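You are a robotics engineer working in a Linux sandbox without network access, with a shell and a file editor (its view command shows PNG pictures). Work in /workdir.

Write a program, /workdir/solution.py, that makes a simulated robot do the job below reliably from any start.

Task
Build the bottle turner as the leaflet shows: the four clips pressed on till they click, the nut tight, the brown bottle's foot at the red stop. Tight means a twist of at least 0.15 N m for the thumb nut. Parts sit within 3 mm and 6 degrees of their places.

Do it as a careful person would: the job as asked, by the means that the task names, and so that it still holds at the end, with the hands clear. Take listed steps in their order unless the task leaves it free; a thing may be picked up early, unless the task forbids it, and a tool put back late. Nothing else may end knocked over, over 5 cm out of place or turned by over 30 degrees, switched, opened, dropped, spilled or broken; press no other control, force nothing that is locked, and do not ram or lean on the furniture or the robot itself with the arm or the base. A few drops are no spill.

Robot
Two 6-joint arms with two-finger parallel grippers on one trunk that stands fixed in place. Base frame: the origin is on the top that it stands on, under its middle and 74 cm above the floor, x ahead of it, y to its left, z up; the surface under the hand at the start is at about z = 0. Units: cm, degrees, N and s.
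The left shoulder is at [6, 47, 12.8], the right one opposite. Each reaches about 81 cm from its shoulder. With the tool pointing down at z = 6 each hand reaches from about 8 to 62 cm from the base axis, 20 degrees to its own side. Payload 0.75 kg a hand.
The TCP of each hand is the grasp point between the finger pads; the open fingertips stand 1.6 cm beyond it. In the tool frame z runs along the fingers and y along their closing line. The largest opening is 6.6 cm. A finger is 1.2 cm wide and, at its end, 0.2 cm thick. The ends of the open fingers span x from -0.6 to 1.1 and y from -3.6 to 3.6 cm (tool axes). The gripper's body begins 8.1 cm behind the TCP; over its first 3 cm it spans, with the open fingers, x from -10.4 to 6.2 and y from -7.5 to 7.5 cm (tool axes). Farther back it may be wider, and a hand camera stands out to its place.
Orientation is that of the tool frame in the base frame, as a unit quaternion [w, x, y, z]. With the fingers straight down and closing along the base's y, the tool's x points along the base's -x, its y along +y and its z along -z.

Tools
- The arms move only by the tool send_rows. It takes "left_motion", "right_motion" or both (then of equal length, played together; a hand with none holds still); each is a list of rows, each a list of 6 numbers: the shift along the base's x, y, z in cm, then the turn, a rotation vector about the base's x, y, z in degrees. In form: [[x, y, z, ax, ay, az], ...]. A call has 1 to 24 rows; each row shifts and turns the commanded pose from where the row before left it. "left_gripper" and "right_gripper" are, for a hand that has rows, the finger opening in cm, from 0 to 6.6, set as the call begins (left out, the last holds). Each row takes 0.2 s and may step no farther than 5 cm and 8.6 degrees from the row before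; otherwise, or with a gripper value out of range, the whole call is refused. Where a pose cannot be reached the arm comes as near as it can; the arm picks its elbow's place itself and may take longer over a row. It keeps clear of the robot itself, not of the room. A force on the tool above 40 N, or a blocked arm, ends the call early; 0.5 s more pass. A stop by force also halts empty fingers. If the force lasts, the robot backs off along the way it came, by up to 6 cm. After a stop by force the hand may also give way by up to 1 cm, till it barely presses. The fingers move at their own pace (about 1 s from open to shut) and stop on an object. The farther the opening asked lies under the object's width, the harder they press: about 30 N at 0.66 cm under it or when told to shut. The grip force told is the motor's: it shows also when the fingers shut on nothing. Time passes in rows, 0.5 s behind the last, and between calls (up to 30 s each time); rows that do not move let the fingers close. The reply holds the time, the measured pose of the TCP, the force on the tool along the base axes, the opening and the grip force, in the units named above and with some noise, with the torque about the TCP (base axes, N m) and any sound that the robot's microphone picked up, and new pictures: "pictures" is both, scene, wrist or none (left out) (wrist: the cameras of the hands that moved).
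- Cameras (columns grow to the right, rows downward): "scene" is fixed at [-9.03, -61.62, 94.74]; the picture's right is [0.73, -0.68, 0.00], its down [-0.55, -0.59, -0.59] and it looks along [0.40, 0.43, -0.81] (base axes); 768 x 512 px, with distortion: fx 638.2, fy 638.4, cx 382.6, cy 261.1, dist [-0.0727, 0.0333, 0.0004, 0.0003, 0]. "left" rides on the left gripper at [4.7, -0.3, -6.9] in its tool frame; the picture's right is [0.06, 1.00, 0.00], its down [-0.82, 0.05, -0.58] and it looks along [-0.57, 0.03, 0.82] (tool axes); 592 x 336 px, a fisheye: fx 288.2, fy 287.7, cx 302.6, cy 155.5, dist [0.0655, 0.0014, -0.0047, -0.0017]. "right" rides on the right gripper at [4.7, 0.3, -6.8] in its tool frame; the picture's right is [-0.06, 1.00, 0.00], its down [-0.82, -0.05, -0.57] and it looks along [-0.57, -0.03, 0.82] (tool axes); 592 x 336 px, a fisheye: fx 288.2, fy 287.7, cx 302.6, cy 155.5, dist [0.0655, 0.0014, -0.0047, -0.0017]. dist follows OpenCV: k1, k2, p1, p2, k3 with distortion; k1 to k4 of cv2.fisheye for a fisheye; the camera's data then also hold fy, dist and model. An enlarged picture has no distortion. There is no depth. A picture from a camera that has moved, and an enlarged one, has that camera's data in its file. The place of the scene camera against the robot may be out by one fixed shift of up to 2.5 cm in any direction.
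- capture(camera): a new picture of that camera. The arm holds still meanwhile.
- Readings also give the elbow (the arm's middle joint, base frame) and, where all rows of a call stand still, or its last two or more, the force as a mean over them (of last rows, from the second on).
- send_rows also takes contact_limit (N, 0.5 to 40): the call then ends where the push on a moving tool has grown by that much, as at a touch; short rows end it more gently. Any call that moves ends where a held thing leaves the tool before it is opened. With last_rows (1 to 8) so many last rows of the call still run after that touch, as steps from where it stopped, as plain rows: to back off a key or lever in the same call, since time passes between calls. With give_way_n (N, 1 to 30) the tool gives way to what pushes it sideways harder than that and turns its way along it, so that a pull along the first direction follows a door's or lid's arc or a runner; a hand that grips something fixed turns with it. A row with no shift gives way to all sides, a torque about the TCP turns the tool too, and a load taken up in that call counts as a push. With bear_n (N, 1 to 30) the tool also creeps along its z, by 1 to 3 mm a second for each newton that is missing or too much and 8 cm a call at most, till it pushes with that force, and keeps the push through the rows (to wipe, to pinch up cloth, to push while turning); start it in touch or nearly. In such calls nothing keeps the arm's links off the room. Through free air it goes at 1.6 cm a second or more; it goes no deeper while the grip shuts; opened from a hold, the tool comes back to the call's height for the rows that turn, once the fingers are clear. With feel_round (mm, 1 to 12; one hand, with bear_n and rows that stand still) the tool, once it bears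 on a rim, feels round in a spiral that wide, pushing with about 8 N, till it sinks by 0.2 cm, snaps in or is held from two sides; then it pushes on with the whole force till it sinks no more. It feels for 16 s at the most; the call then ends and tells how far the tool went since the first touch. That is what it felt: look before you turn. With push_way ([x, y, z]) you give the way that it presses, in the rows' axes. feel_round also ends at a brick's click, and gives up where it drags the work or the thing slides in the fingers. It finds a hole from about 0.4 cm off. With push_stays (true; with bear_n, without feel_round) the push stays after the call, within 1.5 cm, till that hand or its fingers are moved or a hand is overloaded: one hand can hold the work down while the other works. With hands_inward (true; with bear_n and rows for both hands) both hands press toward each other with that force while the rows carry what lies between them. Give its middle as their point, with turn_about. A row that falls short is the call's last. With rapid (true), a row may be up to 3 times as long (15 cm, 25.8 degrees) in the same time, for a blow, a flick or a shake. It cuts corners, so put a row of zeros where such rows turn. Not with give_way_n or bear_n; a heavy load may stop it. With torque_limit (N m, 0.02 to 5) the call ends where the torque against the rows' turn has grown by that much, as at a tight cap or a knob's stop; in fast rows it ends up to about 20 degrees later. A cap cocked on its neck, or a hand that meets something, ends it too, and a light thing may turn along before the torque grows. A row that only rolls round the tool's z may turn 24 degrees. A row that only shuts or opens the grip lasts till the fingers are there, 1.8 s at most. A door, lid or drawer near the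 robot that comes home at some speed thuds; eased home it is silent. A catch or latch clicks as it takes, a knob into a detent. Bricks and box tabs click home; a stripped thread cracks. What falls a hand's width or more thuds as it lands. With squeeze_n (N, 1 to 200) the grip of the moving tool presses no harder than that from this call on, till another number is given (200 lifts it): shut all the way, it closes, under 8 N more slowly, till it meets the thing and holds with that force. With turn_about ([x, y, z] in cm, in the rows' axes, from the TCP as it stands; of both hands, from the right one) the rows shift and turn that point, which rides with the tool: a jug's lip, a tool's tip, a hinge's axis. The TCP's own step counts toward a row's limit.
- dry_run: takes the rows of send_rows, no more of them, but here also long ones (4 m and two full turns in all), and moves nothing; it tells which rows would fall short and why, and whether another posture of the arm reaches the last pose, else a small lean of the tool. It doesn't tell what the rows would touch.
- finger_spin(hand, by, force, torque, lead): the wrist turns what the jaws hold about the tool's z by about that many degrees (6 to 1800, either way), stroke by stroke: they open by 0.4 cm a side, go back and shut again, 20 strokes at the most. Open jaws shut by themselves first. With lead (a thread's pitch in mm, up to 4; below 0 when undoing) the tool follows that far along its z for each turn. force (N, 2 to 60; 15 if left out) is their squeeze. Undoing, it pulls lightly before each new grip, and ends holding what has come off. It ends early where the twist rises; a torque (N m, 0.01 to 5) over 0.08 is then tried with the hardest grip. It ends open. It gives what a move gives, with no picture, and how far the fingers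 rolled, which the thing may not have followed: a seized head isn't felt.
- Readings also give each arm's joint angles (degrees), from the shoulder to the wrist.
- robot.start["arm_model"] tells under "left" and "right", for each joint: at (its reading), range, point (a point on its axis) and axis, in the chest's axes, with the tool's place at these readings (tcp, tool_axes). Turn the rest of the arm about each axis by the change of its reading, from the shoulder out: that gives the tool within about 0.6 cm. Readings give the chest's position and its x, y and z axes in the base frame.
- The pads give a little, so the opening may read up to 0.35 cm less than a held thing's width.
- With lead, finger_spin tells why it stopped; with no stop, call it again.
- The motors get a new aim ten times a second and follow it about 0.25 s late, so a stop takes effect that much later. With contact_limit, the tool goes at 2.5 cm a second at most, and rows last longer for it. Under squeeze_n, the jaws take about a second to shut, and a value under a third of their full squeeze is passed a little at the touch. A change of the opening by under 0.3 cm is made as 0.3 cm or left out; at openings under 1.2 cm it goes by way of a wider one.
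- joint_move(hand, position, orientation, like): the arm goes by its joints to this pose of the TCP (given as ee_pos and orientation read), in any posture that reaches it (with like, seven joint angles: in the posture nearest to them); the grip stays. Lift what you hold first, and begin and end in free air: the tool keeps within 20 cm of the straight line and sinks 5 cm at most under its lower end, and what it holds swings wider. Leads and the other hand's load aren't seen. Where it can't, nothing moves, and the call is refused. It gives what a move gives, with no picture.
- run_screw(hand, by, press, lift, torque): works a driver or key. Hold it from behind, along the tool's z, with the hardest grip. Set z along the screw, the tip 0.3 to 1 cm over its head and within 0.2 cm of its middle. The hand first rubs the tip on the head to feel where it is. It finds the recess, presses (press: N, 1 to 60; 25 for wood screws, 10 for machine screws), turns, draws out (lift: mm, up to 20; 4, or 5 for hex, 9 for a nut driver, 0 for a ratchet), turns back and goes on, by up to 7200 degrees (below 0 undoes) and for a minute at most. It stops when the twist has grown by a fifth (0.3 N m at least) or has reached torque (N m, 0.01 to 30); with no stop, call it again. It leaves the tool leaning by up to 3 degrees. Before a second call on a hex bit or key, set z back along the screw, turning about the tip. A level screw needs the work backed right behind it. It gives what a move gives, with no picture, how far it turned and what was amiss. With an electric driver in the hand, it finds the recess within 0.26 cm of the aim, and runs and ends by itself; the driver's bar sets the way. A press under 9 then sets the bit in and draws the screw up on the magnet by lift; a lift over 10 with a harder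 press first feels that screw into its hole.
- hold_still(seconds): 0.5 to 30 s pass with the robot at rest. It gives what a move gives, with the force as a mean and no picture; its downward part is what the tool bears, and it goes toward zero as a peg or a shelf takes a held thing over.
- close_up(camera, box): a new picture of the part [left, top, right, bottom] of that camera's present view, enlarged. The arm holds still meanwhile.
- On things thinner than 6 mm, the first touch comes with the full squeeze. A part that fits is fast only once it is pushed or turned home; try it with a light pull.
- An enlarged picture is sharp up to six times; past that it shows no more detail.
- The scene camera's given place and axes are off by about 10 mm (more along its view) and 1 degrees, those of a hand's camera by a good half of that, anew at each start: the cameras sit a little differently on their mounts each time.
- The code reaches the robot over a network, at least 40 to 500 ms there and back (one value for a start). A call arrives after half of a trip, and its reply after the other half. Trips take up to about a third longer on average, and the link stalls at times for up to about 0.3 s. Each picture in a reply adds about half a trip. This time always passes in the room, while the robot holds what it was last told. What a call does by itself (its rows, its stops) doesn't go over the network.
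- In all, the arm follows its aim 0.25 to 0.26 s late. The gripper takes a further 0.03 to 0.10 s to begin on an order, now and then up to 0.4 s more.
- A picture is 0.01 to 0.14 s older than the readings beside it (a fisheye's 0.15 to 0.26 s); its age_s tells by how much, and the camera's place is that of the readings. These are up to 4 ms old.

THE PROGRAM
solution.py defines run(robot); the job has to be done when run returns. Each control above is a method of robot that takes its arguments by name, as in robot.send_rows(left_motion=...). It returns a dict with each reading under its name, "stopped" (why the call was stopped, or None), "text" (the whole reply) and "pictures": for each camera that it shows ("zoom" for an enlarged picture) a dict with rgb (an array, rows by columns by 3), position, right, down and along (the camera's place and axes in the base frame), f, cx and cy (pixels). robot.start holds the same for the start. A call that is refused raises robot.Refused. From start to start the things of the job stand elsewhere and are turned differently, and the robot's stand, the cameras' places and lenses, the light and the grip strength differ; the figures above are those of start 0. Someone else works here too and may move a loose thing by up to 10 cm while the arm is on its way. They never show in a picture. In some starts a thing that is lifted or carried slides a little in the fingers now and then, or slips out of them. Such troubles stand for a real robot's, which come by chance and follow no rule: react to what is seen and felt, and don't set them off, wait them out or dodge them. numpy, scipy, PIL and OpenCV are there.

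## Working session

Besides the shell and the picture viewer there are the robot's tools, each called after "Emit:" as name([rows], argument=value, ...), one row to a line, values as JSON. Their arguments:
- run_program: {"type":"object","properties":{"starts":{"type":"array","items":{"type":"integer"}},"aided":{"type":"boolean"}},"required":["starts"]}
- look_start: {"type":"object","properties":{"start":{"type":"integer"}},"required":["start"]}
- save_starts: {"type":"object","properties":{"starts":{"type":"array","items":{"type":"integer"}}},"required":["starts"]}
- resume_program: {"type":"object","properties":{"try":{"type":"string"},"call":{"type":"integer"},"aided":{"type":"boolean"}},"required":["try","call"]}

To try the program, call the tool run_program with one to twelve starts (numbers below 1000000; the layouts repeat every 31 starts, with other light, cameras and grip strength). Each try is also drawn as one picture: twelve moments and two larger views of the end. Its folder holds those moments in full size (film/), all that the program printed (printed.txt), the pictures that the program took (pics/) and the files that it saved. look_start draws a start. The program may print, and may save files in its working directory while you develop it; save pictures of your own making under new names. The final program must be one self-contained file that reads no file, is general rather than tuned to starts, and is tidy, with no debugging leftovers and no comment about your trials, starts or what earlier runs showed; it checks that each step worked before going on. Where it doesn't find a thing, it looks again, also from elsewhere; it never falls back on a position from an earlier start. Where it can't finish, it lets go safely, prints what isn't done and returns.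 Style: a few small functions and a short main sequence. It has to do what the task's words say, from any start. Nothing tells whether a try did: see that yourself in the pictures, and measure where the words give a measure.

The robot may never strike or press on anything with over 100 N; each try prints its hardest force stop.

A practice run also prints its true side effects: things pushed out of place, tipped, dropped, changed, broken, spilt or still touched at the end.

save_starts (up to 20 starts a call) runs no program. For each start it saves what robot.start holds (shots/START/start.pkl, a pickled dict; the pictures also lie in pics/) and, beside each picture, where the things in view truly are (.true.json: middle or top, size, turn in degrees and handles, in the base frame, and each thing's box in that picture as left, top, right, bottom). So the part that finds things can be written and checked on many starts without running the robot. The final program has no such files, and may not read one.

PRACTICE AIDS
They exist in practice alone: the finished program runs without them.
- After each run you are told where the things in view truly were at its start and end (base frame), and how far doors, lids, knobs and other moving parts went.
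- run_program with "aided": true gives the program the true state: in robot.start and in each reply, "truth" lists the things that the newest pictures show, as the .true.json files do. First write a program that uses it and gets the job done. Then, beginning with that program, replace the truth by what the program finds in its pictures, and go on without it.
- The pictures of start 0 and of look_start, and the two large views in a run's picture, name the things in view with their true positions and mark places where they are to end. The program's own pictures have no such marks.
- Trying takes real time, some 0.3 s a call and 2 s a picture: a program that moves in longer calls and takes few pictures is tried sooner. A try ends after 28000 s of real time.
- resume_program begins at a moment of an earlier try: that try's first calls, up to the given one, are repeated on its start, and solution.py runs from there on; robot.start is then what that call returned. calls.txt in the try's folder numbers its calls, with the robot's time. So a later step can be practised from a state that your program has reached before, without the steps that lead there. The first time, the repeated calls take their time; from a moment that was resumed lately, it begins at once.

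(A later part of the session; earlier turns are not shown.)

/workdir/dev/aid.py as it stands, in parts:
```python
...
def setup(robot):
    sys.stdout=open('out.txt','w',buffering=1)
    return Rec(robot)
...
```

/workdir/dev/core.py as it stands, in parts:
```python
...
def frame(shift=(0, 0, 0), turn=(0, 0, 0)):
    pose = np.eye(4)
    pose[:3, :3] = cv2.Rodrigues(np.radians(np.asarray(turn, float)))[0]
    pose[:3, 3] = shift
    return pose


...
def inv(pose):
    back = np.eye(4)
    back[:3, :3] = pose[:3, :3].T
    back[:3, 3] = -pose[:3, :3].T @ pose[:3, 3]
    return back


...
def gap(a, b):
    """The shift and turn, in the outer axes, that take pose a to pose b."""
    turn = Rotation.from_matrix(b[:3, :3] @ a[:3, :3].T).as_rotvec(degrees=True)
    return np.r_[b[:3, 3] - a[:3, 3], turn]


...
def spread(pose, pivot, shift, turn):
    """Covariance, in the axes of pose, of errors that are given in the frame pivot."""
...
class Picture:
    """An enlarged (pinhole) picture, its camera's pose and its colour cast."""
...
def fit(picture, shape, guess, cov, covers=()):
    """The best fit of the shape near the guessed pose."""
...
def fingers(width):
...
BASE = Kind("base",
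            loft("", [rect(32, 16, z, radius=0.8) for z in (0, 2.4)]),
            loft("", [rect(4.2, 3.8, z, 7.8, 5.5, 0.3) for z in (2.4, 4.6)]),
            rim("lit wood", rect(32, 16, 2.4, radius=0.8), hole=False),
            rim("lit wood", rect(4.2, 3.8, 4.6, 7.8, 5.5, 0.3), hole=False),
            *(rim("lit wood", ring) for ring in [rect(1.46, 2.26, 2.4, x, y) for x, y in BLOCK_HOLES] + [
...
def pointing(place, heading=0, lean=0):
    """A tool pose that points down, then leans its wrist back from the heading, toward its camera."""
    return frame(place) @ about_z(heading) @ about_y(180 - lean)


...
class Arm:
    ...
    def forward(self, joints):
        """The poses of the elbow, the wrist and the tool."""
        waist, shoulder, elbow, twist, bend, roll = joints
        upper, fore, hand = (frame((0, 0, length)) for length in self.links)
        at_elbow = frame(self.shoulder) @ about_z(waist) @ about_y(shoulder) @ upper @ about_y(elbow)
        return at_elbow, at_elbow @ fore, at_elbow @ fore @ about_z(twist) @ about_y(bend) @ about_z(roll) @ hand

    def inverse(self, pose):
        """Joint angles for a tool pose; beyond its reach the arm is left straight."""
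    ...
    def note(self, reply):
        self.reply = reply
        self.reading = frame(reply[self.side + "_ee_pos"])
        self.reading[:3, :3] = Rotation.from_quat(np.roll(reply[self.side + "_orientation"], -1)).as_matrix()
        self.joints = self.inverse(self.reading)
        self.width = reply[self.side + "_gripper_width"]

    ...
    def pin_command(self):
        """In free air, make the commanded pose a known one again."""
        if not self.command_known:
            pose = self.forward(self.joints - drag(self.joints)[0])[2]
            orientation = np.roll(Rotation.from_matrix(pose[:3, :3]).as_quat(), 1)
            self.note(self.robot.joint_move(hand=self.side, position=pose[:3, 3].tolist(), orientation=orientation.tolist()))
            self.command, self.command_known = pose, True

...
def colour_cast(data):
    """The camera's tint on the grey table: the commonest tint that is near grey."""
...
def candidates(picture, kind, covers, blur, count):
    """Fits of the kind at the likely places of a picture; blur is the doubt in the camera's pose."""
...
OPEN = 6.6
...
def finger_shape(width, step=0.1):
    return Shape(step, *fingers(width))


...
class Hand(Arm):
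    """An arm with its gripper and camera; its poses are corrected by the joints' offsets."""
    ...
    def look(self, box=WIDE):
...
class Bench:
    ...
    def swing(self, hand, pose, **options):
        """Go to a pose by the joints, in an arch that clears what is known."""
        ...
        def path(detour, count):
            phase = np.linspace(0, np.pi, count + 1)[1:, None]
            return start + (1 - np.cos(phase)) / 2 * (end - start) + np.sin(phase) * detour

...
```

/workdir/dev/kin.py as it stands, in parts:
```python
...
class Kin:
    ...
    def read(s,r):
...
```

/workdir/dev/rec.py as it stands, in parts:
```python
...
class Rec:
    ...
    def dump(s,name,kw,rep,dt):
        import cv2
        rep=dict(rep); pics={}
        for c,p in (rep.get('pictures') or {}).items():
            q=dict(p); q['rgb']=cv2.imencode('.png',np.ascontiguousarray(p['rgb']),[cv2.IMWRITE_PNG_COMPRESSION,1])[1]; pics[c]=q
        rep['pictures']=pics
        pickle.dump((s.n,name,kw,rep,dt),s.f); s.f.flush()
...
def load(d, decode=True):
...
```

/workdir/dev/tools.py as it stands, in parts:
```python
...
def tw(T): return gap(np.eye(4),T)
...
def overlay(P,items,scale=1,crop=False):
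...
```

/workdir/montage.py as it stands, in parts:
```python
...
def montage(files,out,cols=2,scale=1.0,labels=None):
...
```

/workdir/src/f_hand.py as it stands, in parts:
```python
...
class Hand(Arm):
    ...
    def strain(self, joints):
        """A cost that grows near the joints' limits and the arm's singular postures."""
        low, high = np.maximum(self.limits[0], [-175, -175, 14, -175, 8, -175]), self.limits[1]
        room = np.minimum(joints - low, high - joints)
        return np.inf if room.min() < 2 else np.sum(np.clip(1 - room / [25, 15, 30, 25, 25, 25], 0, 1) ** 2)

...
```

```bash
cd /workdir && cat src/f_*.py src/g_*.py src/h_*.py src/i_*.py
```

```text
# ---------------------------------------------------------------- the hands and their cameras


WIDE, NEAR = [60, 0, 540, 336], [110, 0, 490, 336]  # parts of a hand camera's view
OPEN = 6.6
PAD = np.array([0.28, 0, 1.1])  # the point near the fingertips that grips
BODY = np.concatenate([np.stack(np.meshgrid(*(np.linspace(a, b, int((b - a) / 2.2) + 2) for a, b in spans)), -1).reshape(-1, 3)
                       for spans in [((-3.2, 3.2), (-8, 8), (-11.5, -7.6)), ((2.5, 6.7), (-1.7, 1.7), (-10.5, -7.4)),
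                                     ((-13.5, -4), (-3.1, 3.1), (-15, -7.6)), ((-4.5, 4.5), (-3.5, 3.5), (-22, -13))]])


@lru_cache(None)
def finger_shape(width, step=0.1):
    return Shape(step, *fingers(width))


def camera_pose(data):
    return from_axes([data["right"], data["down"], data["along"]], data["position"])


class Hand(Arm):
    """An arm with its gripper and camera; its poses are corrected by the joints' offsets."""

    def __init__(self, robot, side):
        super().__init__(robot, side)
        self.sign = 1 if side == "left" else -1
        self.offsets = np.zeros(6)
        self.told_mount = self.mount = inv(self.reading) @ camera_pose(robot.start["pictures"][side])
        self.cast = self.load = self.hold = None

    @property
    def pose(self):
        return self.forward(self.joints + self.offsets)[2]

    def solve(self, pose):
        return self.inverse(pose) - self.offsets

    def strain(self, joints):
        """A cost that grows near the joints' limits and the arm's singular postures."""
        low, high = np.maximum(self.limits[0], [-175, -175, 14, -175, 8, -175]), self.limits[1]
        room = np.minimum(joints - low, high - joints)
        return np.inf if room.min() < 2 else np.sum(np.clip(1 - room / [25, 15, 30, 25, 25, 25], 0, 1) ** 2)

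    def points(self, joints, width):
        """Points on the hand and under the forearm."""
        elbow, wrist, tool = self.forward(joints + self.offsets)
        forearm = np.linspace(elbow[:3, 3], wrist[:3, 3], 12) - [0, 0, 4]
        return np.r_[apply(tool, np.r_[finger_shape(round(width, 1), 0.7).points, BODY]), forearm]

    def look(self, box=WIDE):
        data = self.robot.close_up(camera=self.side, box=box)["pictures"]["zoom"]
        self.joints = self.inverse(camera_pose(data) @ inv(self.told_mount))
        if self.cast is None:
            self.cast = colour_cast(data)
            found = fit(Picture(data, self.mount, self.cast), finger_shape(OPEN), np.eye(4),
                        spread(np.eye(4), self.mount, (0.35, 0.35, 0.7), 0.6))
            if found.share > 0.6:
                self.mount = inv(found.pose) @ self.mount
        picture = Picture(data, self.pose @ self.mount, self.cast)
        picture.fingers = [(finger_shape(round(self.width, 1)), self.pose)]
        return picture

    def grip(self, width, force=200):
        self.send(np.zeros((2, 6)), squeeze_n=force, width=width)

    def glide(self, pose, step=1.0, **options):
        """Go to a pose in a straight line."""
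        start, way = self.pose, gap(self.pose, pose)
        count = int(max(np.linalg.norm(way[:3]) / step, np.linalg.norm(way[3:]) / 4)) + 1
        parts = np.minimum(np.arange(1, count + 2) / count, 1)
        self.follow([self.solve(moved(start, part * way[:3], part * way[3:])) for part in parts], **options)

    def settle(self, pose, within, point, tries=4):
        """Go to a pose, and correct it till this point of the tool stands over its place."""
        for k in range(tries):
            miss = apply(pose, point) - apply(self.pose, point)
            if np.linalg.norm(miss * [1, 1, 0.6]) < within and abs(gap(self.pose, pose)[3:]).max() < 1:
                break
            self.glide(pose)
        print("  settle", k, apply(pose, point) - apply(self.pose, point))


# ---------------------------------------------------------------- the bench: what is where, and ways round it


WALLS = np.array([72, 73])
BACK = 6  # how far behind a grip the hand pauses to look
LEANS = range(-30, 61, 6)
DETOURS = [np.array([0, -rise, rise * pull, 0, 0, 0]) for rise in (0, 5, 10, 16, 24, 34) for pull in (0, 0.8)[:1 + (rise > 0)]]


class Thing:
    def __init__(self, kind, pose):
        self.kind, self.pose, self.seat = kind, pose, None


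class Plan:
    """One way to carry a thing: the hand, its grip on the thing, and the thing's two poses."""

    def __init__(self, cost, hand, thing, grasp, width, turn, goal):
        self.cost, self.hand, self.thing, self.grasp = cost, hand, thing, grasp
        self.width, self.turn, self.goal = width, turn, goal


def opening(width, play):
    return min(width + play, OPEN)


class Bench:
    def __init__(self, robot):
        self.hands = [Hand(robot, side) for side in ("left", "right")]
        self.things = [Thing(PEDESTAL, frame(hand.shoulder * [1, 1, 0])) for hand in self.hands] + [Thing(POLE, frame())]
        self.base = None

    def add(self, kind, pose):
        self.things += [Thing(each, pose) for each in (kind.support, kind) if each]
        return self.things[-1]

    def shift_base(self, pose):
        self.base.pose = pose
        for thing in self.things:
            if thing.seat is not None:
                thing.pose = pose @ thing.seat

    def covers(self, picture, *skip):
        return picture.fingers + [(thing.kind.shape, thing.pose) for thing in self.things if thing not in skip]

    def clearances(self, points, skip):
        """How near the points come to the table, the walls and each thing."""
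        gaps = [points[:, 2].min(), (WALLS - abs(points[:, :2])).min()]
        for thing in self.things:
            local, shape = apply(inv(thing.pose), points), thing.kind.shape
            near = local[((local > shape.low - 4) & (local < shape.high + 4)).all(1)]
            if len(near) and thing is not skip:
                gaps.append(shape.distance(near).min())
        return np.array(gaps)

    def effort(self, hand, pose, width, rise, skip):
        """The cost of working at a tool pose: the arm's strain and the hand's nearness to things."""
        postures = [hand.solve(each) for each in (pose, pose @ at(-BACK), moved(pose, (0, 0, rise)))]
        cost = sum(hand.strain(joints) for joints in postures)
        for joints in postures:
            if cost < np.inf:
                gaps = self.clearances(hand.points(joints, width), skip)
                cost += np.sum(np.clip(1 - gaps / 1.2, 0, 1) ** 2) if gaps.min() > 0.05 else np.inf
        return cost

    def plan(self, hand, thing, goal):
        """The easiest way for this hand to take the thing to the goal."""
        kind, best = thing.kind, Plan(np.inf, *[None] * 6)
        turns = [about_z(turn) for turn in range(0, 360, kind.symmetry)]
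        for lean, (point, heading, width) in product(sorted(LEANS, key=abs), kind.grips):
            grasp, cost = pointing(point, heading, lean) @ frame(-PAD), ((lean - 3) / 30) ** 2
            if cost >= best.cost:
                continue
            puts = [self.effort(hand, goal @ turn @ grasp, opening(width, 0.8), kind.depth + 2, thing) for turn in turns]
            if cost + min(puts) >= best.cost:
                continue
            takes = [self.effort(hand, thing.pose @ turn @ grasp, opening(width, 1.6), 4, thing) for turn in turns]
            cost += min(puts) + 0.7 * min(takes)
            if cost < best.cost:
                best = Plan(cost, hand, thing, grasp, width, turns[np.argmin(takes)], goal @ turns[np.argmin(puts)])
        return best

    def swing(self, hand, pose, **options):
        """Go to a pose by the joints, in an arch that clears what is known."""
        hand.pin_command()
        start, end = hand.joints, hand.solve(pose)
        load = apply(hand.hold, hand.load.kind.shape.points[::9]) if hand.load else np.zeros((0, 3))

        def path(detour, count):
            phase = np.linspace(0, np.pi, count + 1)[1:, None]
            return start + (1 - np.cos(phase)) / 2 * (end - start) + np.sin(phase) * detour

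        def risk(detour):
            cost = 0.01 * abs(detour).sum()
            for joints in path(detour, 16)[:-1]:
                points = np.r_[hand.points(joints, hand.width), apply(hand.forward(joints + hand.offsets)[2], load)]
                gaps = self.clearances(points, hand.load)
                cost += np.sum(np.clip(1 - gaps / 4, 0, 2) ** 2 + 20 * (gaps < 0.3)) + min(hand.strain(joints), 20) / 4
            return cost

        detour = min(DETOURS, key=risk)
        count = int(np.max((abs(end - start) / 2 + abs(detour)) * np.pi / [4, 4, 5, 7, 7, 7])) + 3
        hand.follow([*path(detour, count), end], **options)


# ---------------------------------------------------------------- the survey


def levelled(pose, kind):
    """The pose that a thing of this kind has when it rests there."""
    def upright(rest):
        link = pose @ inv(rest)
        heading = np.degrees(np.arctan2(link[1, 0] - link[0, 1], link[0, 0] + link[1, 1]))
        return frame((*link[:2, 3], 0), (0, 0, heading)) @ rest
    return min(map(upright, kind.rests), key=lambda each: np.linalg.norm(gap(each, pose) * [1, 1, 1, 0.05, 0.05, 0.05]))


def sight(picture, thing, covers, shift, turn, blur=0.4):
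    """Fit a thing near where it is thought to be; blur is the doubt in the camera's pose."""
    cov = (spread(thing.pose, frame(thing.pose[:3, 3]), (shift, shift, 0.05), (0.2, 0.2, turn))
           + spread(thing.pose, picture.pose, 0.4 * blur, blur))
    return fit(picture, thing.kind.shape, thing.pose, cov, covers)


def outlook(hand, x, y, z, heading, lean):
    return pointing((x, hand.sign * y, z), hand.sign * heading, lean)


def calibrate(bench, views):
    """Fit the offsets of all joints, and the base's place, to views of the base."""
    def misses(x):
        base, found = frame((x[0], x[1], 0), (0, 0, x[2])), [x[3:] / np.tile([1, 0.6, 0.5, 2.5, 1, 1.7], 2)]
        for hand, joints, tool in views:
            offsets = x[3:9] if hand.sign > 0 else x[9:]
            found.append(gap(hand.forward(joints + offsets)[2], base @ tool) / np.repeat([0.12, 0.25], 3))
        return np.concatenate(found)

    start = np.r_[gap(np.eye(4), bench.base.pose)[[0, 1, 5]], np.zeros(12)]
    result = least_squares(misses, start, loss="soft_l1", f_scale=2)
    x = result.x
    print("calib", x.round(2), np.abs(result.fun[12:]).reshape(-1, 6).max(1).round(1))
    bench.base.pose = frame((x[0], x[1], 0), (0, 0, x[2]))
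    bench.hands[0].offsets, bench.hands[1].offsets = x[3:9], x[9:]


def park(bench, hand):
    bench.swing(hand, outlook(hand, 24, 40, 27, -20, 0))


def survey_base(bench):
    views = []
    for hand in bench.hands:
        bench.swing(hand, outlook(hand, 24, 28, 28, -20, -20))
    for hand in bench.hands:
        hand.look()
        for view in [(26, 8, 26, -10, 5), (22, 2, 20, 20, 20), (33, 14, 22, -65, 15)]:
            shift = (0, 0, 0) if bench.base is None else bench.base.pose[:3, 3] - [33, 0, 0]
            bench.swing(hand, moved(outlook(hand, *view), shift))
            picture = hand.look()
            found = max(candidates(picture, BASE, picture.fingers, 2.5, 2), key=lambda each: each.share, default=None)
            print("base", hand.side, found and round(found.share, 2))
            if found and found.share > 0.6:
                views.append((hand, hand.joints, inv(found.pose) @ hand.pose))
                if bench.base is None:
                    bench.base = bench.add(BASE, levelled(found.pose, BASE))
                    leaflet = bench.add(LEAFLET, frame((51.5, found.pose[1, 3], 0)))
        park(bench, hand)
    calibrate(bench, views)


# ---------------------------------------------------------------- taking and fitting a part


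def take(bench, plan):
    """Grip the thing and lift it; False if it isn't where it was, or isn't held."""
    hand, thing = plan.hand, plan.thing
    thing.pose = thing.pose @ plan.turn
    bench.swing(hand, thing.pose @ plan.grasp @ at(-BACK), width=opening(plan.width, 1.6))
    for backs, doubt in (((2.8, 0), 0.35), ((0,), 0.1)):
        picture = hand.look(NEAR)
        found = sight(picture, thing, bench.covers(picture, thing), doubt, 15 * doubt)
        print("see", thing.kind.name, "%.2f %.2f %d" % (found.share, found.score, found.seen), gap(thing.pose, found.pose))
        thing.pose = found.pose
        for back in backs:
            hand.settle(thing.pose @ plan.grasp @ at(-back), 0.25 if back else 0.12, PAD)
    hold = inv(hand.pose) @ thing.pose
    hand.grip(0)
    print("grip", hand.width, gap(inv(plan.grasp), hold))
    hand.load, hand.hold = thing, hold
    hand.glide(moved(hand.pose, (0, 0, 4)))
    return True


def sight_load(hand, picture):
    """Measure how the load sits in the fingers."""
    guess = hand.pose @ hand.hold
    found = fit(picture, hand.load.kind.shape, guess, spread(guess, hand.pose @ frame(PAD), (0.2, 0.1, 0.3), (1, 3, 1.5)), picture.fingers)
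    print("held %.2f %.2f %d" % (found.share, found.score, found.seen), gap(hand.hold, inv(hand.pose) @ found.pose))
    hand.hold, hand.load.pose = inv(hand.pose) @ found.pose, found.pose
    return found


DOWN = [0, 0, -1]


def height(hand, goal):
    """How far the load is above its goal."""
    return (hand.pose @ hand.hold)[2, 3] - goal[2, 3]


def lower(hand, goal, up):
    """Push the load straight down toward that height over its goal."""
    heights = np.linspace(height(hand, goal), up, int(abs(height(hand, goal) - up) / 0.35) + 2)[1:]
    hand.follow([hand.solve(moved(goal, (0, 0, each)) @ inv(hand.hold)) for each in heights], free=False)
    print("  lower %.2f" % up, gap(goal, hand.pose @ hand.hold), hand.reply[hand.side + "_ft_force"], hand.reply["stopped"], sound(hand))


def sound(hand):
    return [line for line in hand.reply["text"].split("\n") if "sound" in line or "hear" in line or "click" in line]


def feel(hand, goal, radius=4, force=10):
    hand.send(np.zeros((3, 6)), bear_n=force, feel_round=radius, push_way=DOWN)
    print("  feel", gap(goal, hand.pose @ hand.hold), hand.reply["stopped"], sound(hand))


def locate(bench, hand, picture, host):
    """Where the host of a seat appears in this picture."""
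    covers = [(hand.load.kind.shape, hand.load.pose)] if hand.load else []
    found = sight(picture, bench.base, covers + bench.covers(picture, bench.base, hand.load), 0.3, 1.5)
    print("base %.2f %.2f %d" % (found.share, found.score, found.seen), gap(bench.base.pose, found.pose))
    bench.shift_base(levelled(found.pose, BASE))
    if host is bench.base:
        return found.pose
    guess = found.pose @ host.seat
    cov = spread(guess, guess, (0.04, 0.04, 0.04), (1, 1, 1)) + spread(guess, picture.pose, 0.03, 0.1)
    found = fit(picture, host.kind.shape, guess, cov, covers + bench.covers(picture, host, hand.load))
    print("host %.2f %.2f %d" % (found.share, found.score, found.seen), gap(guess, found.pose))
    return found.pose


def put(bench, plan, host):
    hand, thing, depth = plan.hand, plan.thing, plan.thing.kind.depth
    seat = inv(host.pose) @ plan.goal
    bench.swing(hand, moved(plan.goal, (0, 0, depth + 2)) @ inv(hand.hold))
    for up in (depth + 1, depth + 0.4):
        picture = hand.look(NEAR)
        sight_load(hand, picture)
        goal = locate(bench, hand, picture, host) @ seat
        hand.settle(moved(goal, (0, 0, up)) @ inv(hand.hold), 0.2 if up > depth + 0.5 else 0.1, hand.hold[:3, 3])
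    for _ in range(5):
        before = height(hand, goal)
        lower(hand, goal, max(before - 1.1, -0.5))
        if height(hand, goal) > before - 0.65 and height(hand, goal) > 0.45:
            feel(hand, goal)
        if height(hand, goal) < 0.25:
            break
    return goal


def release(bench, plan, host, goal):
    hand, thing = plan.hand, plan.thing
    seat = inv(host.pose) @ plan.goal
    hand.follow([hand.joints] * 3, free=False, width=opening(plan.width, 0.8))
    hand.load, thing.pose, thing.seat = None, goal, inv(bench.base.pose) @ host.pose @ seat
    hand.glide(hand.pose @ at(-BACK), free=False)
    picture = hand.look(NEAR)
    thing.pose = locate(bench, hand, picture, host) @ seat
    found = fit(picture, thing.kind.shape, thing.pose, spread(thing.pose, thing.pose, (0.2, 0.2, 0.4), 2), bench.covers(picture, thing))
    print("final %.2f %.2f %d" % (found.share, found.score, found.seen), gap(np.eye(4), inv(thing.pose) @ found.pose))
    thing.pose = bench.base.pose @ thing.seat
```

```bash
cd /workdir && cat solution.py dev/aid.py dev/rec.py dev/replay.py dev/o1.py dev/tools.py build.py montage.py truth.py
```

```text
import sys; sys.path.insert(0,'/workdir/dev')
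from aid import *
def run(robot):
    robot=setup(robot)
    bench=Bench(robot); survey_base(bench); from_truth(bench,robot.start['truth'])
    L,R=bench.hands; last=None
    def do(kind,h,host,seat):
        nonlocal last
        if last not in (None,h): park(bench,last)
        last=h; save(bench,robot,kind.name)
        P=min((bench.plan(h,th,host.pose@seat) for th in of(bench,kind) if th.seat is None),key=lambda p:p.cost)
        print('plan %.2f'%P.cost,'lean',np.degrees(np.arcsin(-P.grasp[2,0])),P.width); take(bench,P); goal=put(bench,P,host)
        if kind is CLIP:
            for f in (12,25):
                h.send(np.zeros((6,6)),bear_n=f,push_way=DOWN); print('  bear',gap(goal,h.pose@h.hold),h.reply['stopped'],h.reply['left_mean force'],sound(h))
        release(bench,P,host,goal); return P.thing
    B=bench.base
    do(PEG,R,B,frame((-11,-2,1.2)))
    blocks=[do(BLOCK,L,B,frame((x,y,1.2))) for x,y in BLOCK_HOLES]
    for y in (.6,-4.6): do(ROLLER,L,B,frame((-5,y,5.4)))
    for b in blocks[:3]: do(CLIP,L,b,at(3.9))
    do(PAN,R,B,frame((10,-2,1.2)))
    post=do(POST,R,B,frame((7.8,5.5,1.2)))
    do(BOTTLE,R,B,frame((0.05,-2,8.85)))
    arm=do(ARM,R,B,frame((7.8,1.65,12.6)))
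    save(bench,robot,'end'); park(bench,R)
import sys; sys.path[:0]=['/workdir/dev','/workdir']
from rec import Rec
import core
from core import *
np.set_printoptions(precision=2,suppress=True,linewidth=220)
KINDS={'stop peg':PEG,'bearing block':BLOCK,'roller':ROLLER,'bearing clip':CLIP,'hopper post':POST,'catch pan':PAN,'small brown bottle':BOTTLE,'hopper arm':ARM,'sand hopper':HOPPER}
def tw(T): return gap(np.eye(4),T)
def setup(robot):
    sys.stdout=open('out.txt','w',buffering=1)
    return Rec(robot)
def from_truth(bench,T):
    b=[t for t in T if t['name']=='turner base'][0]; B=frame([*b['centre'][:2],0],[0,0,b['yaw']]); C=bench.base.pose@inv(B); print('world shift',tw(C))
    for t in T:
        if t['name'] in KINDS: k=KINDS[t['name']]; bench.add(k,C@frame([*t['centre'][:2],0],[0,0,t['yaw']])@k.rests[0])
def of(bench,kind): return [t for t in bench.things if t.kind is kind]

import pickle,os,glob
ALL={k.name:k for k in vars(core).values() if isinstance(k,Kind)}; ALL.update({k.name+'/s':k.support for k in list(ALL.values()) if k.support})
NAME={id(k):n for n,k in ALL.items()}
def save(bench,robot,tag,extra=None):
    H=[{k:v for k,v in vars(h).items() if k not in('robot','reply','load')} for h in bench.hands]
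    for d,h in zip(H,bench.hands): d['load']=bench.things.index(h.load) if h.load else None
    T=[(NAME[id(t.kind)],{k:v for k,v in vars(t).items() if k!='kind'}) for t in bench.things]
    pickle.dump((H,T,bench.things.index(bench.base),extra),open('state_%d.pkl'%robot.n,'wb')); print('== SAVED',robot.n,tag,bench.hands[0].reply['clock'],bench.hands[1].reply['clock'])
def restore(robot,path):
    H,T,b,extra=pickle.load(open(path,'rb')); bench=Bench.__new__(Bench); bench.hands=[]; bench.things=[]
    for n,d in T: t=Thing(ALL[n],None); vars(t).update(d); bench.things.append(t)
    for d in H: h=Hand.__new__(Hand); vars(h).update(d); h.robot=robot; h.load=None if d['load'] is None else bench.things[d['load']]; h.reply={'clock':0,'stopped':None}; bench.hands.append(h)
    bench.base=bench.things[b]; return bench,extra
def truth_rel(h,name):
    T=h.robot.capture(camera='scene')['truth']; b=[t for t in T if t['name']=='turner base']
    for t in T:
        if t['name']==name and b:
            B=frame([*b[0]['centre'][:2],0],[0,0,b[0]['yaw']]); c=apply(inv(B),t['centre'])
            if abs(c[0])<17 and abs(c[1])<9: print('   TRUE',name,c,t['yaw']-b[0]['yaw'],t['tilt'],t['foot_top_z'])
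import pickle, time, numpy as np
class Rec:
    """Records every call and reply into log.pkl."""
    def __init__(s, robot):
        s.r=robot; s.start=robot.start; s.Refused=robot.Refused; s.n=0; s.f=open('log.pkl','wb'); s.dump('start',{},robot.start,0)
    def dump(s,name,kw,rep,dt):
        import cv2
        rep=dict(rep); pics={}
        for c,p in (rep.get('pictures') or {}).items():
            q=dict(p); q['rgb']=cv2.imencode('.png',np.ascontiguousarray(p['rgb']),[cv2.IMWRITE_PNG_COMPRESSION,1])[1]; pics[c]=q
        rep['pictures']=pics
        pickle.dump((s.n,name,kw,rep,dt),s.f); s.f.flush()
    def __getattr__(s,name):
        def call(**kw):
            t=time.time(); rep=getattr(s.r,name)(**kw); s.n+=1; s.dump(name,kw,rep,time.time()-t); return rep
        return call
def load(d, decode=True):
    import cv2
    out=[]
    with open(d+'/log.pkl','rb') as f:
        while True:
            try: e=pickle.load(f)
            except Exception: break
            if decode:
                for p in e[3]['pictures'].values(): p['rgb']=cv2.imdecode(p['rgb'],1)
            out.append(e)
    return out
"""Replay a recorded run offline: feeds the logged replies to a program."""
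import sys; sys.path[:0]=['/workdir/dev','/workdir']
from rec import load
class Stop(Exception): pass
class Replay:
    class Refused(Exception): pass
    def __init__(s,d,upto=10**9): s.log=load(d); s.start=s.log[0][3]; s.n=0; s.upto=upto
    def __getattr__(s,name):
        def call(**kw):
            s.n+=1
            if s.n>=len(s.log) or s.n>s.upto: raise Stop
            assert s.log[s.n][1]==name,(s.n,name,s.log[s.n][1]); return s.log[s.n][3]
        return call
from tools import *
log=load('../runs/013_start0'); st=log[0][3]
class R:
    start=st
    def close_up(**k): return cur[3]
H=Hand(R,'left'); ims=[]; PP={}
for cur in log:
    if 'left_gripper_width' in cur[3]: H.note(cur[3])
    if cur[1]=='close_up' and cur[2]['camera']=='left': P=H.look(); P.tool=H.pose; P.w=H.width; PP[cur[0]]=P
for ns,G in (((34,38,41,48),pointing((0,0,4),90,30)),((76,80,83,85),pointing((0,0,4),0,18))):
    for n in ns:
        P=PP[n]; T=P.tool@inv(G); F=fit(P,BLOCK.shape,T,spread(T,P.tool,(.2,.2,.3),(1.5,3,3)),P.fingers)
        print(n,F.share,tw(G@inv(P.tool)@F.pose),np.sqrt(np.diag(F.cov)))
        if n in(34,38,80,83): ims.append(overlay(P,[(BLOCK.shape,F.pose,P.fingers),(P.fingers[0][0],P.tool)],4)[400:1400,950:1500])
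montage(ims,'../tmp/m.png',4,.8)
import sys; sys.path.insert(0,'/workdir')
import core, vis, numpy as np, cv2
from core import *
from rec import load
from montage import montage
from col import white
np.set_printoptions(precision=2,suppress=True,linewidth=200)
def tw(T): return gap(np.eye(4),T)
def campose(p): return from_axes([p['right'],p['down'],p['along']],p['position'])
def zooms(d):
    log=load(d); st=log[0][3]; cast={c:white(vis.Picture(st['pictures'][c]))[[0,2]] for c in ('left','right','scene')}
    out=[];last=st
    for n,name,kw,rep,dt in log:
        if 'left_ee_pos' in rep: last=rep
        if name=='close_up':
            p=rep['pictures']['zoom']; P=Picture(p,campose(p),cast[kw['camera']]); P.data=p; P.side=kw['camera']; P.r=last; P.n=n; out.append(P)
    return st,out
def overlay(P,items,scale=1,crop=False):
    im=cv2.resize(np.ascontiguousarray(P.data['rgb'][:,:,::-1]),None,fx=scale,fy=scale,interpolation=cv2.INTER_CUBIC); allu=[]
    for it in items:
        o=Outline(P,it[0],it[1],it[2] if len(it)>2 else ())
        if not len(o.pixels): continue
        off,cl=o.offsets(P,3); allu.append(o.pixels)
        for p,f,c in zip(o.pixels,off,cl):
            col=(0,255,0) if c>.7 and abs(f)<1.5 else (255,255,0) if c>.3 and abs(f)<1.5 else (255,0,255)
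            cv2.circle(im,tuple(int(round(((v+.5)*scale-.5)*16)) for v in p),14,col,-1,cv2.LINE_AA,4)
    if crop and allu:
        u=np.concatenate(allu)*scale; c=(u.min(0)+u.max(0))/2; h=(u.max(0)-u.min(0)).max()/2*1.2+10
        im=cv2.warpAffine(im,np.array([[1,0,h-c[0]],[0,1,h-c[1]]])*crop/2/h,(crop,crop),flags=cv2.INTER_AREA)
    return im
def old(pieces):
    s=vis.Shape()
    for c,e,so in pieces: s.E.append(e); s.solids+=so; s.tags+=[(c,int(not so))]*len(e)
    return s
def param_fit(make,par,free,obs,rounds=(8,6,4,3,3),psig=.3):
    """obs: list of dict(P,T,guess,cov,arg,key); poses shared by key. Gauss-Newton over parameters and poses."""
    keys=sorted({o['key'] for o in obs}); par0=dict(par); n=len(free); pose={o['key']:o['T'] for o in obs}; first={o['key']:o for o in obs}
    for reach in rounds:
        cache={}; rows=[]
        for o in obs:
            a=o.get('arg')
            if a not in cache: cache[a]=[make(par,a)]+[make({**par,f:par[f]+1e-4},a) for f in free]
            S=cache[a]; T=pose[o['key']]; ol=Outline(o['P'],S[0],T,o.get('covers',()))
            if len(ol.pixels)<8: continue
            off,cl=ol.offsets(o['P'],reach); J=np.zeros((len(off),n+6*len(keys))); k=keys.index(o['key']); J[:,n+6*k:n+6*k+6]=ol.slope
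            for j,s in enumerate(S[1:]):
                if s.points.shape==S[0].points.shape: J[:,j]=(ol.slope[:,:3]*(s.points-S[0].points)[ol.index]).sum(1)*1e4
            rows.append((J,off,cl*ol.length/max(ol.length.sum(),100)*80))
        J,off,w=(np.concatenate(x) for x in zip(*rows)); H0=np.zeros((J.shape[1],)*2); d=np.zeros(J.shape[1]); H0[:n,:n]=np.eye(n)/psig**2; d[:n]=[par[f]-par0[f] for f in free]
        for k,key in enumerate(keys): sl=slice(n+6*k,n+6*k+6); H0[sl,sl]=np.linalg.inv(first[key]['cov']); d[sl]=tw(inv(first[key]['guess'])@pose[key])
        x=np.zeros(J.shape[1])
        for sc in np.maximum(reach*np.array([.7,.35,.2,.1]),.6):
            pull=J.T*w/(1+((off-J@x)/sc)**2); C=np.linalg.inv(H0+pull@J); x=C@(pull@off-H0@d)
        for j,f in enumerate(free): par[f]+=x[j]
        for k,key in enumerate(keys): pose[key]=pose[key]@frame(x[n+6*k:n+6*k+3],x[n+6*k+3:n+6*k+6])
    for o in obs: o['T']=pose[o['key']]
    print('median res %.2f'%np.median(abs(off-J@x)[w>0]),{f:'%.3f+-%.3f'%(par[f],C[j,j]**.5) for j,f in enumerate(free)})
def pinhole(p,f=220,size=592):
    V=vis.Picture(p); g=np.stack(np.meshgrid(np.arange(size),np.arange(size)),-1); X=np.dstack([(g-[size/2,size*.35])/f,np.ones((size,size))])
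    u=V.project(apply(V.T,X)).astype(np.float32); return dict(p,rgb=cv2.remap(V.rgb,u[...,0],u[...,1],cv2.INTER_CUBIC,borderMode=cv2.BORDER_REPLICATE),f=f,cx=size/2,cy=size*.35)
import glob,sys
src=''.join(open(f).read() for f in sorted(glob.glob('/workdir/src/[a-z]_*.py')))
open('/workdir/dev/core.py','w').write(src)
import cv2,numpy as np,sys
def montage(files,out,cols=2,scale=1.0,labels=None):
    ims=[cv2.imread(f) if isinstance(f,str) else f for f in files]
    ims=[cv2.resize(i,None,fx=scale,fy=scale,interpolation=cv2.INTER_AREA if scale<1 else cv2.INTER_CUBIC) for i in ims]
    h=max(i.shape[0] for i in ims);w=max(i.shape[1] for i in ims)
    rows=(len(ims)+cols-1)//cols
    M=np.zeros((rows*h,cols*w,3),np.uint8)
    for k,i in enumerate(ims):
        r,c=divmod(k,cols);M[r*h:r*h+i.shape[0],c*w:c*w+i.shape[1]]=i
        l=labels[k] if labels else (files[k].split('/')[-1] if isinstance(files[k],str) else str(k))
        cv2.putText(M,str(l),(c*w+4,r*h+14),0,0.5,(0,255,255),1)
    cv2.imwrite(out,M)
if __name__=='__main__':
    montage(sys.argv[4:],sys.argv[1],int(sys.argv[2]),float(sys.argv[3]))
import json,pickle,glob
def things(s):
    out=[]
    for c in ('scene','left','right'):
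        for t in json.load(open(f'/workdir/shots/{s}/pics/000_{c}.true.json'))['things']:
            if not any(o['name']==t['name'] and o['centre']==t['centre'] for o in out): out.append(t)
    return out
def start(s): return pickle.load(open(f'/workdir/shots/{s}/start.pkl','rb'))
```

View /workdir/tmp/m.png

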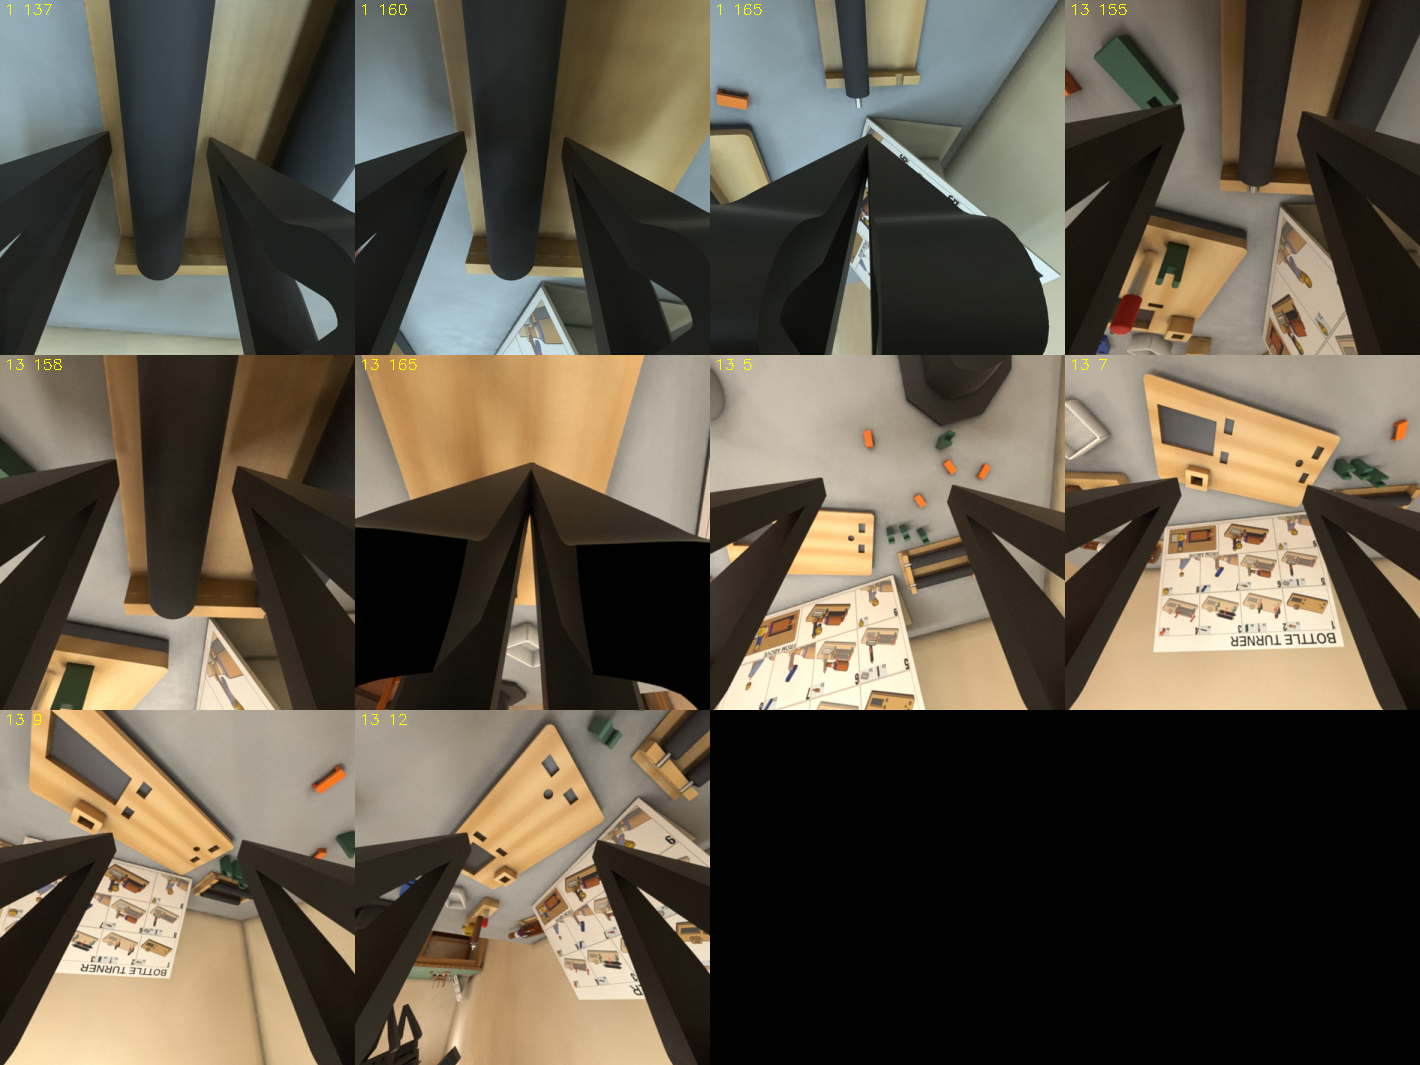

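```bash
cd /workdir/dev && cat > o2.py <<'EOF'
from tools import *
import sys
ims=[]
for run in sys.argv[1:]:
  log=load('../runs/'+run); st=log[0][3]
  class R:
    start=st
    def close_up(**k): return cur[3]
  for side in ('left','right'):
    H=Hand(R,side); k=0
    for cur in log[:30]:
        if side+'_gripper_width' in cur[3]: H.note(cur[3])
        if cur[1]=='close_up' and cur[2]['camera']==side and k<4:
            k+=1
            P=H.look()
            F=fit(Picture(P.data,H.told_mount,H.cast),finger_shape(OPEN),np.eye(4),spread(np.eye(4),H.told_mount,(.35,.35,.7),.6))
            s='%s %s %d fing %.2f %s'%(run,side,cur[0],F.share,tw(inv(H.told_mount)@inv(F.pose)@H.told_mount))
            if k>1:
                f=max(candidates(P,BASE,P.fingers,2.5,2),key=lambda e:e.share)
                s+=' base %.2f %.2f %s'%(f.share,f.score,tw(f.pose))
                if side=='left': ims.append(overlay(P,[(BASE.shape,f.pose,P.fingers),P.fingers[0]]))
            print(s)
montage(ims[:3],'../tmp/m.png',3,1)
EOF
python3 o2.py 016_start13 014_start5 016_start1
```

```text
016_start13 left 5 fing 0.45 [ 0.24  0.28  1.87 -0.29  0.21 -0.25]
016_start13 left 7 fing 0.31 [ 0.21  0.49  1.69  0.28  0.06 -0.77] base 0.97 0.88 [  29.72    6.83    0.95   -2.19    1.1  -111.07]
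016_start13 left 9 fing 0.50 [ 0.11  0.42  1.71  0.06  0.69 -0.9 ] base 0.99 0.92 [  29.8     6.58   -0.18   -2.55    3.05 -110.08]
016_start13 left 12 fing 0.24 [ 0.27  0.48  1.79 -0.04  0.14 -0.47] base 0.95 0.91 [  30.48    7.86    1.09   -1.72   -0.07 -110.5 ]
016_start13 right 14 fing 0.99 [-0.53  0.46 -0.45 -0.25 -0.29 -0.02]
016_start13 right 16 fing 0.98 [-0.52  0.47 -0.45 -0.24 -0.35 -0.01] base 1.00 0.96 [  32.3     6.62   -0.24   -0.15   -0.35 -108.65]
016_start13 right 19 fing 0.95 [-0.53  0.47 -0.45 -0.23 -0.28 -0.02] base 1.00 0.97 [  32.33    6.62   -0.37   -0.45   -0.12 -108.74]
016_start13 right 22 fing 0.98 [-0.53  0.46 -0.45 -0.25 -0.28 -0.  ] base 1.00 0.98 [  32.37    6.91   -0.13   -0.39    0.15 -108.92]
014_start5 left 3 fing 0.98 [ 0.17  0.04  0.77 -0.05  0.45  0.17]
014_start5 left 5 fing 0.90 [ 0.18  0.04  0.77 -0.05  0.39  0.18] base 0.81 0.74 [ 35.86  -6.53  -0.12  -1.14  -0.21 -97.84]
014_start5 left 8 fing 0.94 [ 0.17  0.04  0.77 -0.06  0.43  0.16] base 0.99 0.92 [ 37.02  -6.23  -0.76  -2.07   2.78 -98.09]
014_start5 left 11 fing 0.89 [ 0.16  0.04  0.77 -0.    0.46  0.13] base 0.99 0.95 [ 36.75  -6.54   0.55  -2.49   0.15 -97.78]
014_start5 right 13 fing 0.98 [-0.09 -0.19 -0.36 -0.02 -0.3  -0.14]
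014_start5 right 15 fing 0.99 [-0.07 -0.19 -0.35  0.02 -0.39 -0.14] base 0.99 0.85 [ 36.84  -5.28   0.36   0.9    2.92 -97.4 ]
014_start5 right 17 fing 0.99 [-0.09 -0.18 -0.36  0.05 -0.31 -0.15] base 0.99 0.89 [ 36.76  -5.98  -0.5   -0.43   3.72 -97.61]
014_start5 right 20 fing 1.00 [-0.06 -0.19 -0.35 -0.02 -0.43 -0.11] base 1.00 0.94 [ 37.74  -5.11   1.09   1.05   3.52 -97.92]
016_start1 left 5 fing 0.94 [ 0.82 -0.35  0.04 -0.02  0.83 -0.19]
016_start1 left 7 fing 0.93 [ 0.81 -0.35  0.05  0.02  0.92 -0.2 ] base 1.00 0.98 [ 30.71   1.32   0.17  -0.48  -1.63 -82.62]
016_start1 left 9 fing 0.93 [ 0.82 -0.35  0.05 -0.01  0.87 -0.19] base 1.00 0.98 [ 30.3    1.31  -0.12  -0.71  -1.15 -83.17]
016_start1 left 12 fing 0.98 [ 0.81 -0.35  0.04 -0.    0.91 -0.21] base 0.99 0.98 [ 30.93   1.9    0.38   0.22  -2.26 -82.3 ]
016_start1 right 14 fing 0.96 [-0.09  0.14  0.04  0.37 -0.05  0.3 ]
016_start1 right 16 fing 0.93 [-0.09  0.15  0.04  0.39 -0.08  0.29] base 1.00 0.94 [ 32.28   0.78  -0.17  -2.02  -3.6  -81.06]
016_start1 right 18 fing 0.99 [-0.09  0.15  0.04  0.37 -0.09  0.3 ] base 1.00 0.98 [ 32.45   1.35   0.78  -0.75  -3.42 -81.27]
016_start1 right 21 fing 0.94 [-0.09  0.14  0.05  0.38 -0.09  0.3 ] base 1.00 0.97 [ 31.32   1.05  -1.11  -2.24  -2.83 -80.09]
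```

```bash
cd /workdir/dev && cat > o3.py <<'EOF'
from tools import *
import glob,time
def mount_fit(data,mount,cast):
    pic=Picture(data,mount,cast)
    cov=spread(np.eye(4),mount,(.35,.35,.5),.6)
    best=max((fit(pic,finger_shape(OPEN),frame(mount[:3,2]*d),cov) for d in (-1.8,-.9,0,.9,1.8)),key=lambda f:f.score)
    return fit(pic,finger_shape(OPEN),best.pose,cov)
for run in sorted(glob.glob('../runs/01[2-6]*')):
  log=load(run); st=log[0][3]
  class R:
    start=st
  for side in ('left','right'):
    H=Hand(R,side); k=0; s=run[8:]+' '+side
    for cur in log[:30]:
        if cur[1]=='close_up' and cur[2]['camera']==side and k<2:
            k+=1; d=cur[3]['pictures']['zoom']; t=time.time()
            F=mount_fit(d,H.told_mount,colour_cast(d))
            s+=' | %.2f %.2f %s'%(F.share,F.score,tw(inv(H.told_mount)@inv(F.pose)@H.told_mount))
    print(s,'%.1f'%(time.time()-t))
EOF
python3 o3.py
```

```text
012_start1 left | 0.94 1.16 [ 0.8  -0.35  0.04 -0.02  0.97 -0.19] | 0.93 1.14 [ 0.78 -0.35  0.04  0.01  1.06 -0.21] 0.9
012_start1 right | 0.96 1.16 [-0.09  0.15  0.04  0.4  -0.04  0.3 ] | 0.99 1.16 [-0.09  0.15  0.04  0.42 -0.08  0.29] 0.8
012_start13 left | 0.95 1.17 [ 0.24  0.29  1.65 -0.51 -0.34  0.01] | 0.91 1.14 [ 0.23  0.28  1.65 -0.56 -0.31 -0.  ] 0.9
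012_start13 right | 0.99 1.16 [-0.52  0.47 -0.46 -0.26 -0.34 -0.02] | 1.00 1.18 [-0.53  0.47 -0.45 -0.23 -0.31 -0.01] 0.6
012_start17 left | 0.94 1.14 [-0.15  0.37  0.08  0.15 -0.03 -0.32] | 0.91 1.07 [-0.17  0.38  0.08  0.23  0.09 -0.34] 0.8
012_start17 right | 0.92 1.16 [-0.02  0.09  0.51 -0.43  0.11 -0.02] | 0.99 1.18 [-0.02  0.1   0.5  -0.42  0.13 -0.03] 0.6
012_start2 left | 0.92 1.14 [-0.09 -0.15  0.96 -0.43  0.16  0.28] | 0.93 1.12 [-0.09 -0.15  0.96 -0.46  0.15  0.27] 0.7
012_start2 right | 0.99 1.15 [ 0.32 -0.35  0.38  0.55 -0.36  0.4 ] | 1.00 1.17 [ 0.31 -0.35  0.38  0.55 -0.32  0.39] 0.7
012_start22 left | 0.93 1.13 [-0.3  -0.37 -0.26 -0.03  0.69  0.31] | 0.92 1.12 [-0.31 -0.37 -0.25 -0.02  0.69  0.3 ] 0.6
012_start22 right | 0.98 1.12 [-0.08 -0.38  0.68 -0.15 -0.18 -0.74] | 0.94 1.14 [-0.09 -0.37  0.67 -0.1  -0.13 -0.74] 0.6
012_start25 left | 0.92 1.14 [-0.24 -0.22 -0.61  0.42 -0.12  0.22] | 0.89 1.10 [-0.23 -0.22 -0.62  0.39 -0.21  0.21] 0.5
012_start25 right | 1.00 1.15 [ 0.18  0.1  -0.8   0.47 -0.2   0.09] | 1.00 1.16 [ 0.16  0.11 -0.8   0.52 -0.11  0.09] 0.5
012_start28 left | 0.94 1.17 [ 0.5  -0.03 -0.09  0.26  0.05 -0.1 ] | 0.88 1.13 [ 0.48 -0.03 -0.09  0.26  0.16 -0.13] 0.5
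012_start28 right | 0.98 1.15 [-0.91  0.39 -0.95  0.    0.21  0.34] | 1.00 1.17 [-0.91  0.4  -0.96  0.03  0.18  0.34] 0.5
012_start4 left | 0.96 1.15 [ 0.25 -0.02 -0.24  0.38  0.91  0.08] | 0.86 1.09 [ 0.24 -0.02 -0.24  0.4   0.95  0.06] 0.6
012_start4 right | 0.94 1.13 [ 0.32  0.78 -0.1  -0.14 -0.51 -0.06] | 0.95 1.09 [ 0.31  0.79 -0.1  -0.08 -0.43 -0.08] 0.6
012_start8 left | 0.94 1.15 [ 0.05 -0.05 -0.75 -0.37  0.32  0.19] | 0.95 1.12 [ 0.03 -0.05 -0.75 -0.39  0.4   0.17] 0.5
012_start8 right | 1.00 1.13 [-0.37 -0.4   0.47  0.04  0.04  0.05] | 0.91 1.11 [-0.37 -0.4   0.46  0.03  0.03  0.04] 0.5
012_start9 left | 0.93 1.15 [ 0.18  0.29 -0.5  -0.13  0.62 -0.23] | 0.91 1.13 [ 0.17  0.29 -0.49 -0.1   0.7  -0.24] 0.5
012_start9 right | 0.99 1.15 [-0.34 -0.68  0.44 -0.06  0.25  0.42] | 0.99 1.17 [-0.36 -0.68  0.44 -0.07  0.37  0.41] 0.6
013_start0 left | 0.98 1.17 [ 0.43 -0.08  0.28  0.22  1.19 -0.09] | 0.92 1.14 [ 0.43 -0.09  0.27  0.19  1.21 -0.09] 0.5
013_start0 right | 0.99 1.14 [-0.46  0.02 -0.55 -0.04  0.02 -0.09] | 0.97 1.11 [-0.45  0.04 -0.55  0.04 -0.05 -0.08] 0.5
014_start22 left | 0.94 1.14 [-0.3  -0.37 -0.25 -0.05  0.67  0.32] | 0.93 1.12 [-0.3  -0.37 -0.26 -0.02  0.64  0.29] 0.5
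014_start22 right | 0.98 1.11 [-0.08 -0.37  0.67 -0.13 -0.15 -0.74] | 0.99 1.15 [-0.09 -0.37  0.67 -0.13 -0.08 -0.75] 0.5
014_start5 left | 0.97 1.16 [ 0.16  0.04  0.77 -0.05  0.53  0.17] | 0.90 1.10 [ 0.17  0.04  0.77 -0.05  0.47  0.19] 0.6
014_start5 right | 0.98 1.14 [-0.07 -0.19 -0.36 -0.03 -0.39 -0.14] | 0.99 1.15 [-0.05 -0.19 -0.35  0.01 -0.5  -0.14] 0.6
015_start3 left 0.6
015_start3 right 0.6
015_start9 left 0.7
015_start9 right 0.7
016_start1 left | 0.94 1.16 [ 0.8  -0.35  0.04 -0.02  0.98 -0.19] | 0.93 1.15 [ 0.78 -0.35  0.04  0.01  1.08 -0.2 ] 0.6
016_start1 right | 0.96 1.16 [-0.09  0.15  0.04  0.4  -0.05  0.3 ] | 0.93 1.13 [-0.09  0.15  0.04  0.43 -0.09  0.29] 0.5
016_start13 left | 0.95 1.18 [ 0.24  0.29  1.65 -0.5  -0.35  0.01] | 0.90 1.13 [ 0.23  0.29  1.64 -0.52 -0.32 -0.  ] 0.5
016_start13 right | 0.99 1.15 [-0.53  0.46 -0.45 -0.26 -0.31 -0.02] | 0.98 1.16 [-0.51  0.47 -0.46 -0.25 -0.38 -0.01] 0.5
```

```bash
cd /workdir && python3 - <<'EOF'
import re
p='src/f_hand.py'; s=open(p).read()
old=s[s.index("        if self.cast is None:\n            self.cast = colour_cast(data)"):s.index("        picture = Picture(data, self.pose @ self.mount")]
s=s.replace(old,"""        if self.cast is None:
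            self.cast = colour_cast(data)
            self.find_mount(Picture(data, self.mount, self.cast))
""")
s=s.replace('''    def grip(self''','''    def find_mount(self, picture):
        """Measure where the camera sits against the open fingers."""
        cov = spread(np.eye(4), self.mount, (0.35, 0.35, 0.5), 0.6)
        found = max((fit(picture, finger_shape(OPEN), frame(self.mount[:3, 2] * depth), cov)
                     for depth in (-1.8, -0.9, 0, 0.9, 1.8)), key=lambda each: each.score)
        found = fit(picture, finger_shape(OPEN), found.pose, cov)
        if found.share > 0.7:
            self.mount = inv(found.pose) @ self.mount
        else:
            self.cast = self.cast

    def grip(self''').replace("""        else:
            self.cast = self.cast
""","")
open(p,'w').write(s)
EOF
python3 build.py
cat > solution.py <<'EOF'
import sys; sys.path.insert(0,'/workdir/dev')
from aid import *
def run(robot):
    robot=setup(robot)
    bench=Bench(robot); L,R=bench.hands; rng=np.random.default_rng(1); out=[]
    bench.swing(L,pointing((28,42,14),-10,0)); L.pin_command()
    while len(out)<500:
        r,az=rng.uniform(9,22),rng.uniform(-70,30); p=L.shoulder*[1,1,0]+[r*np.cos(np.radians(az)),r*np.sin(np.radians(az)),rng.choice([1.5,1.5,5,9])]
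        T=pointing(p,rng.uniform(-180,180),rng.uniform(-30,36)); q=L.inverse(T)
        if L.strain(q)==np.inf: continue
        rows=[];c=L.command
        for a in np.linspace(0,1,9)[1:]:
            n=L.forward(L.joints+a*(q-L.joints)-np.array([0,8,0,0,0,0])*np.sin(a*np.pi))[2]; s=gap(c,n); rows.append([float(x) for x in s]); c=n
        try: t=robot.dry_run(left_motion=rows)['text']
        except robot.Refused as e: t='REFUSED '+str(e)
        out.append((T,q,t))
    pickle.dump(out,open('probe.pkl','wb'))
EOF
```

```text
(no output)
```

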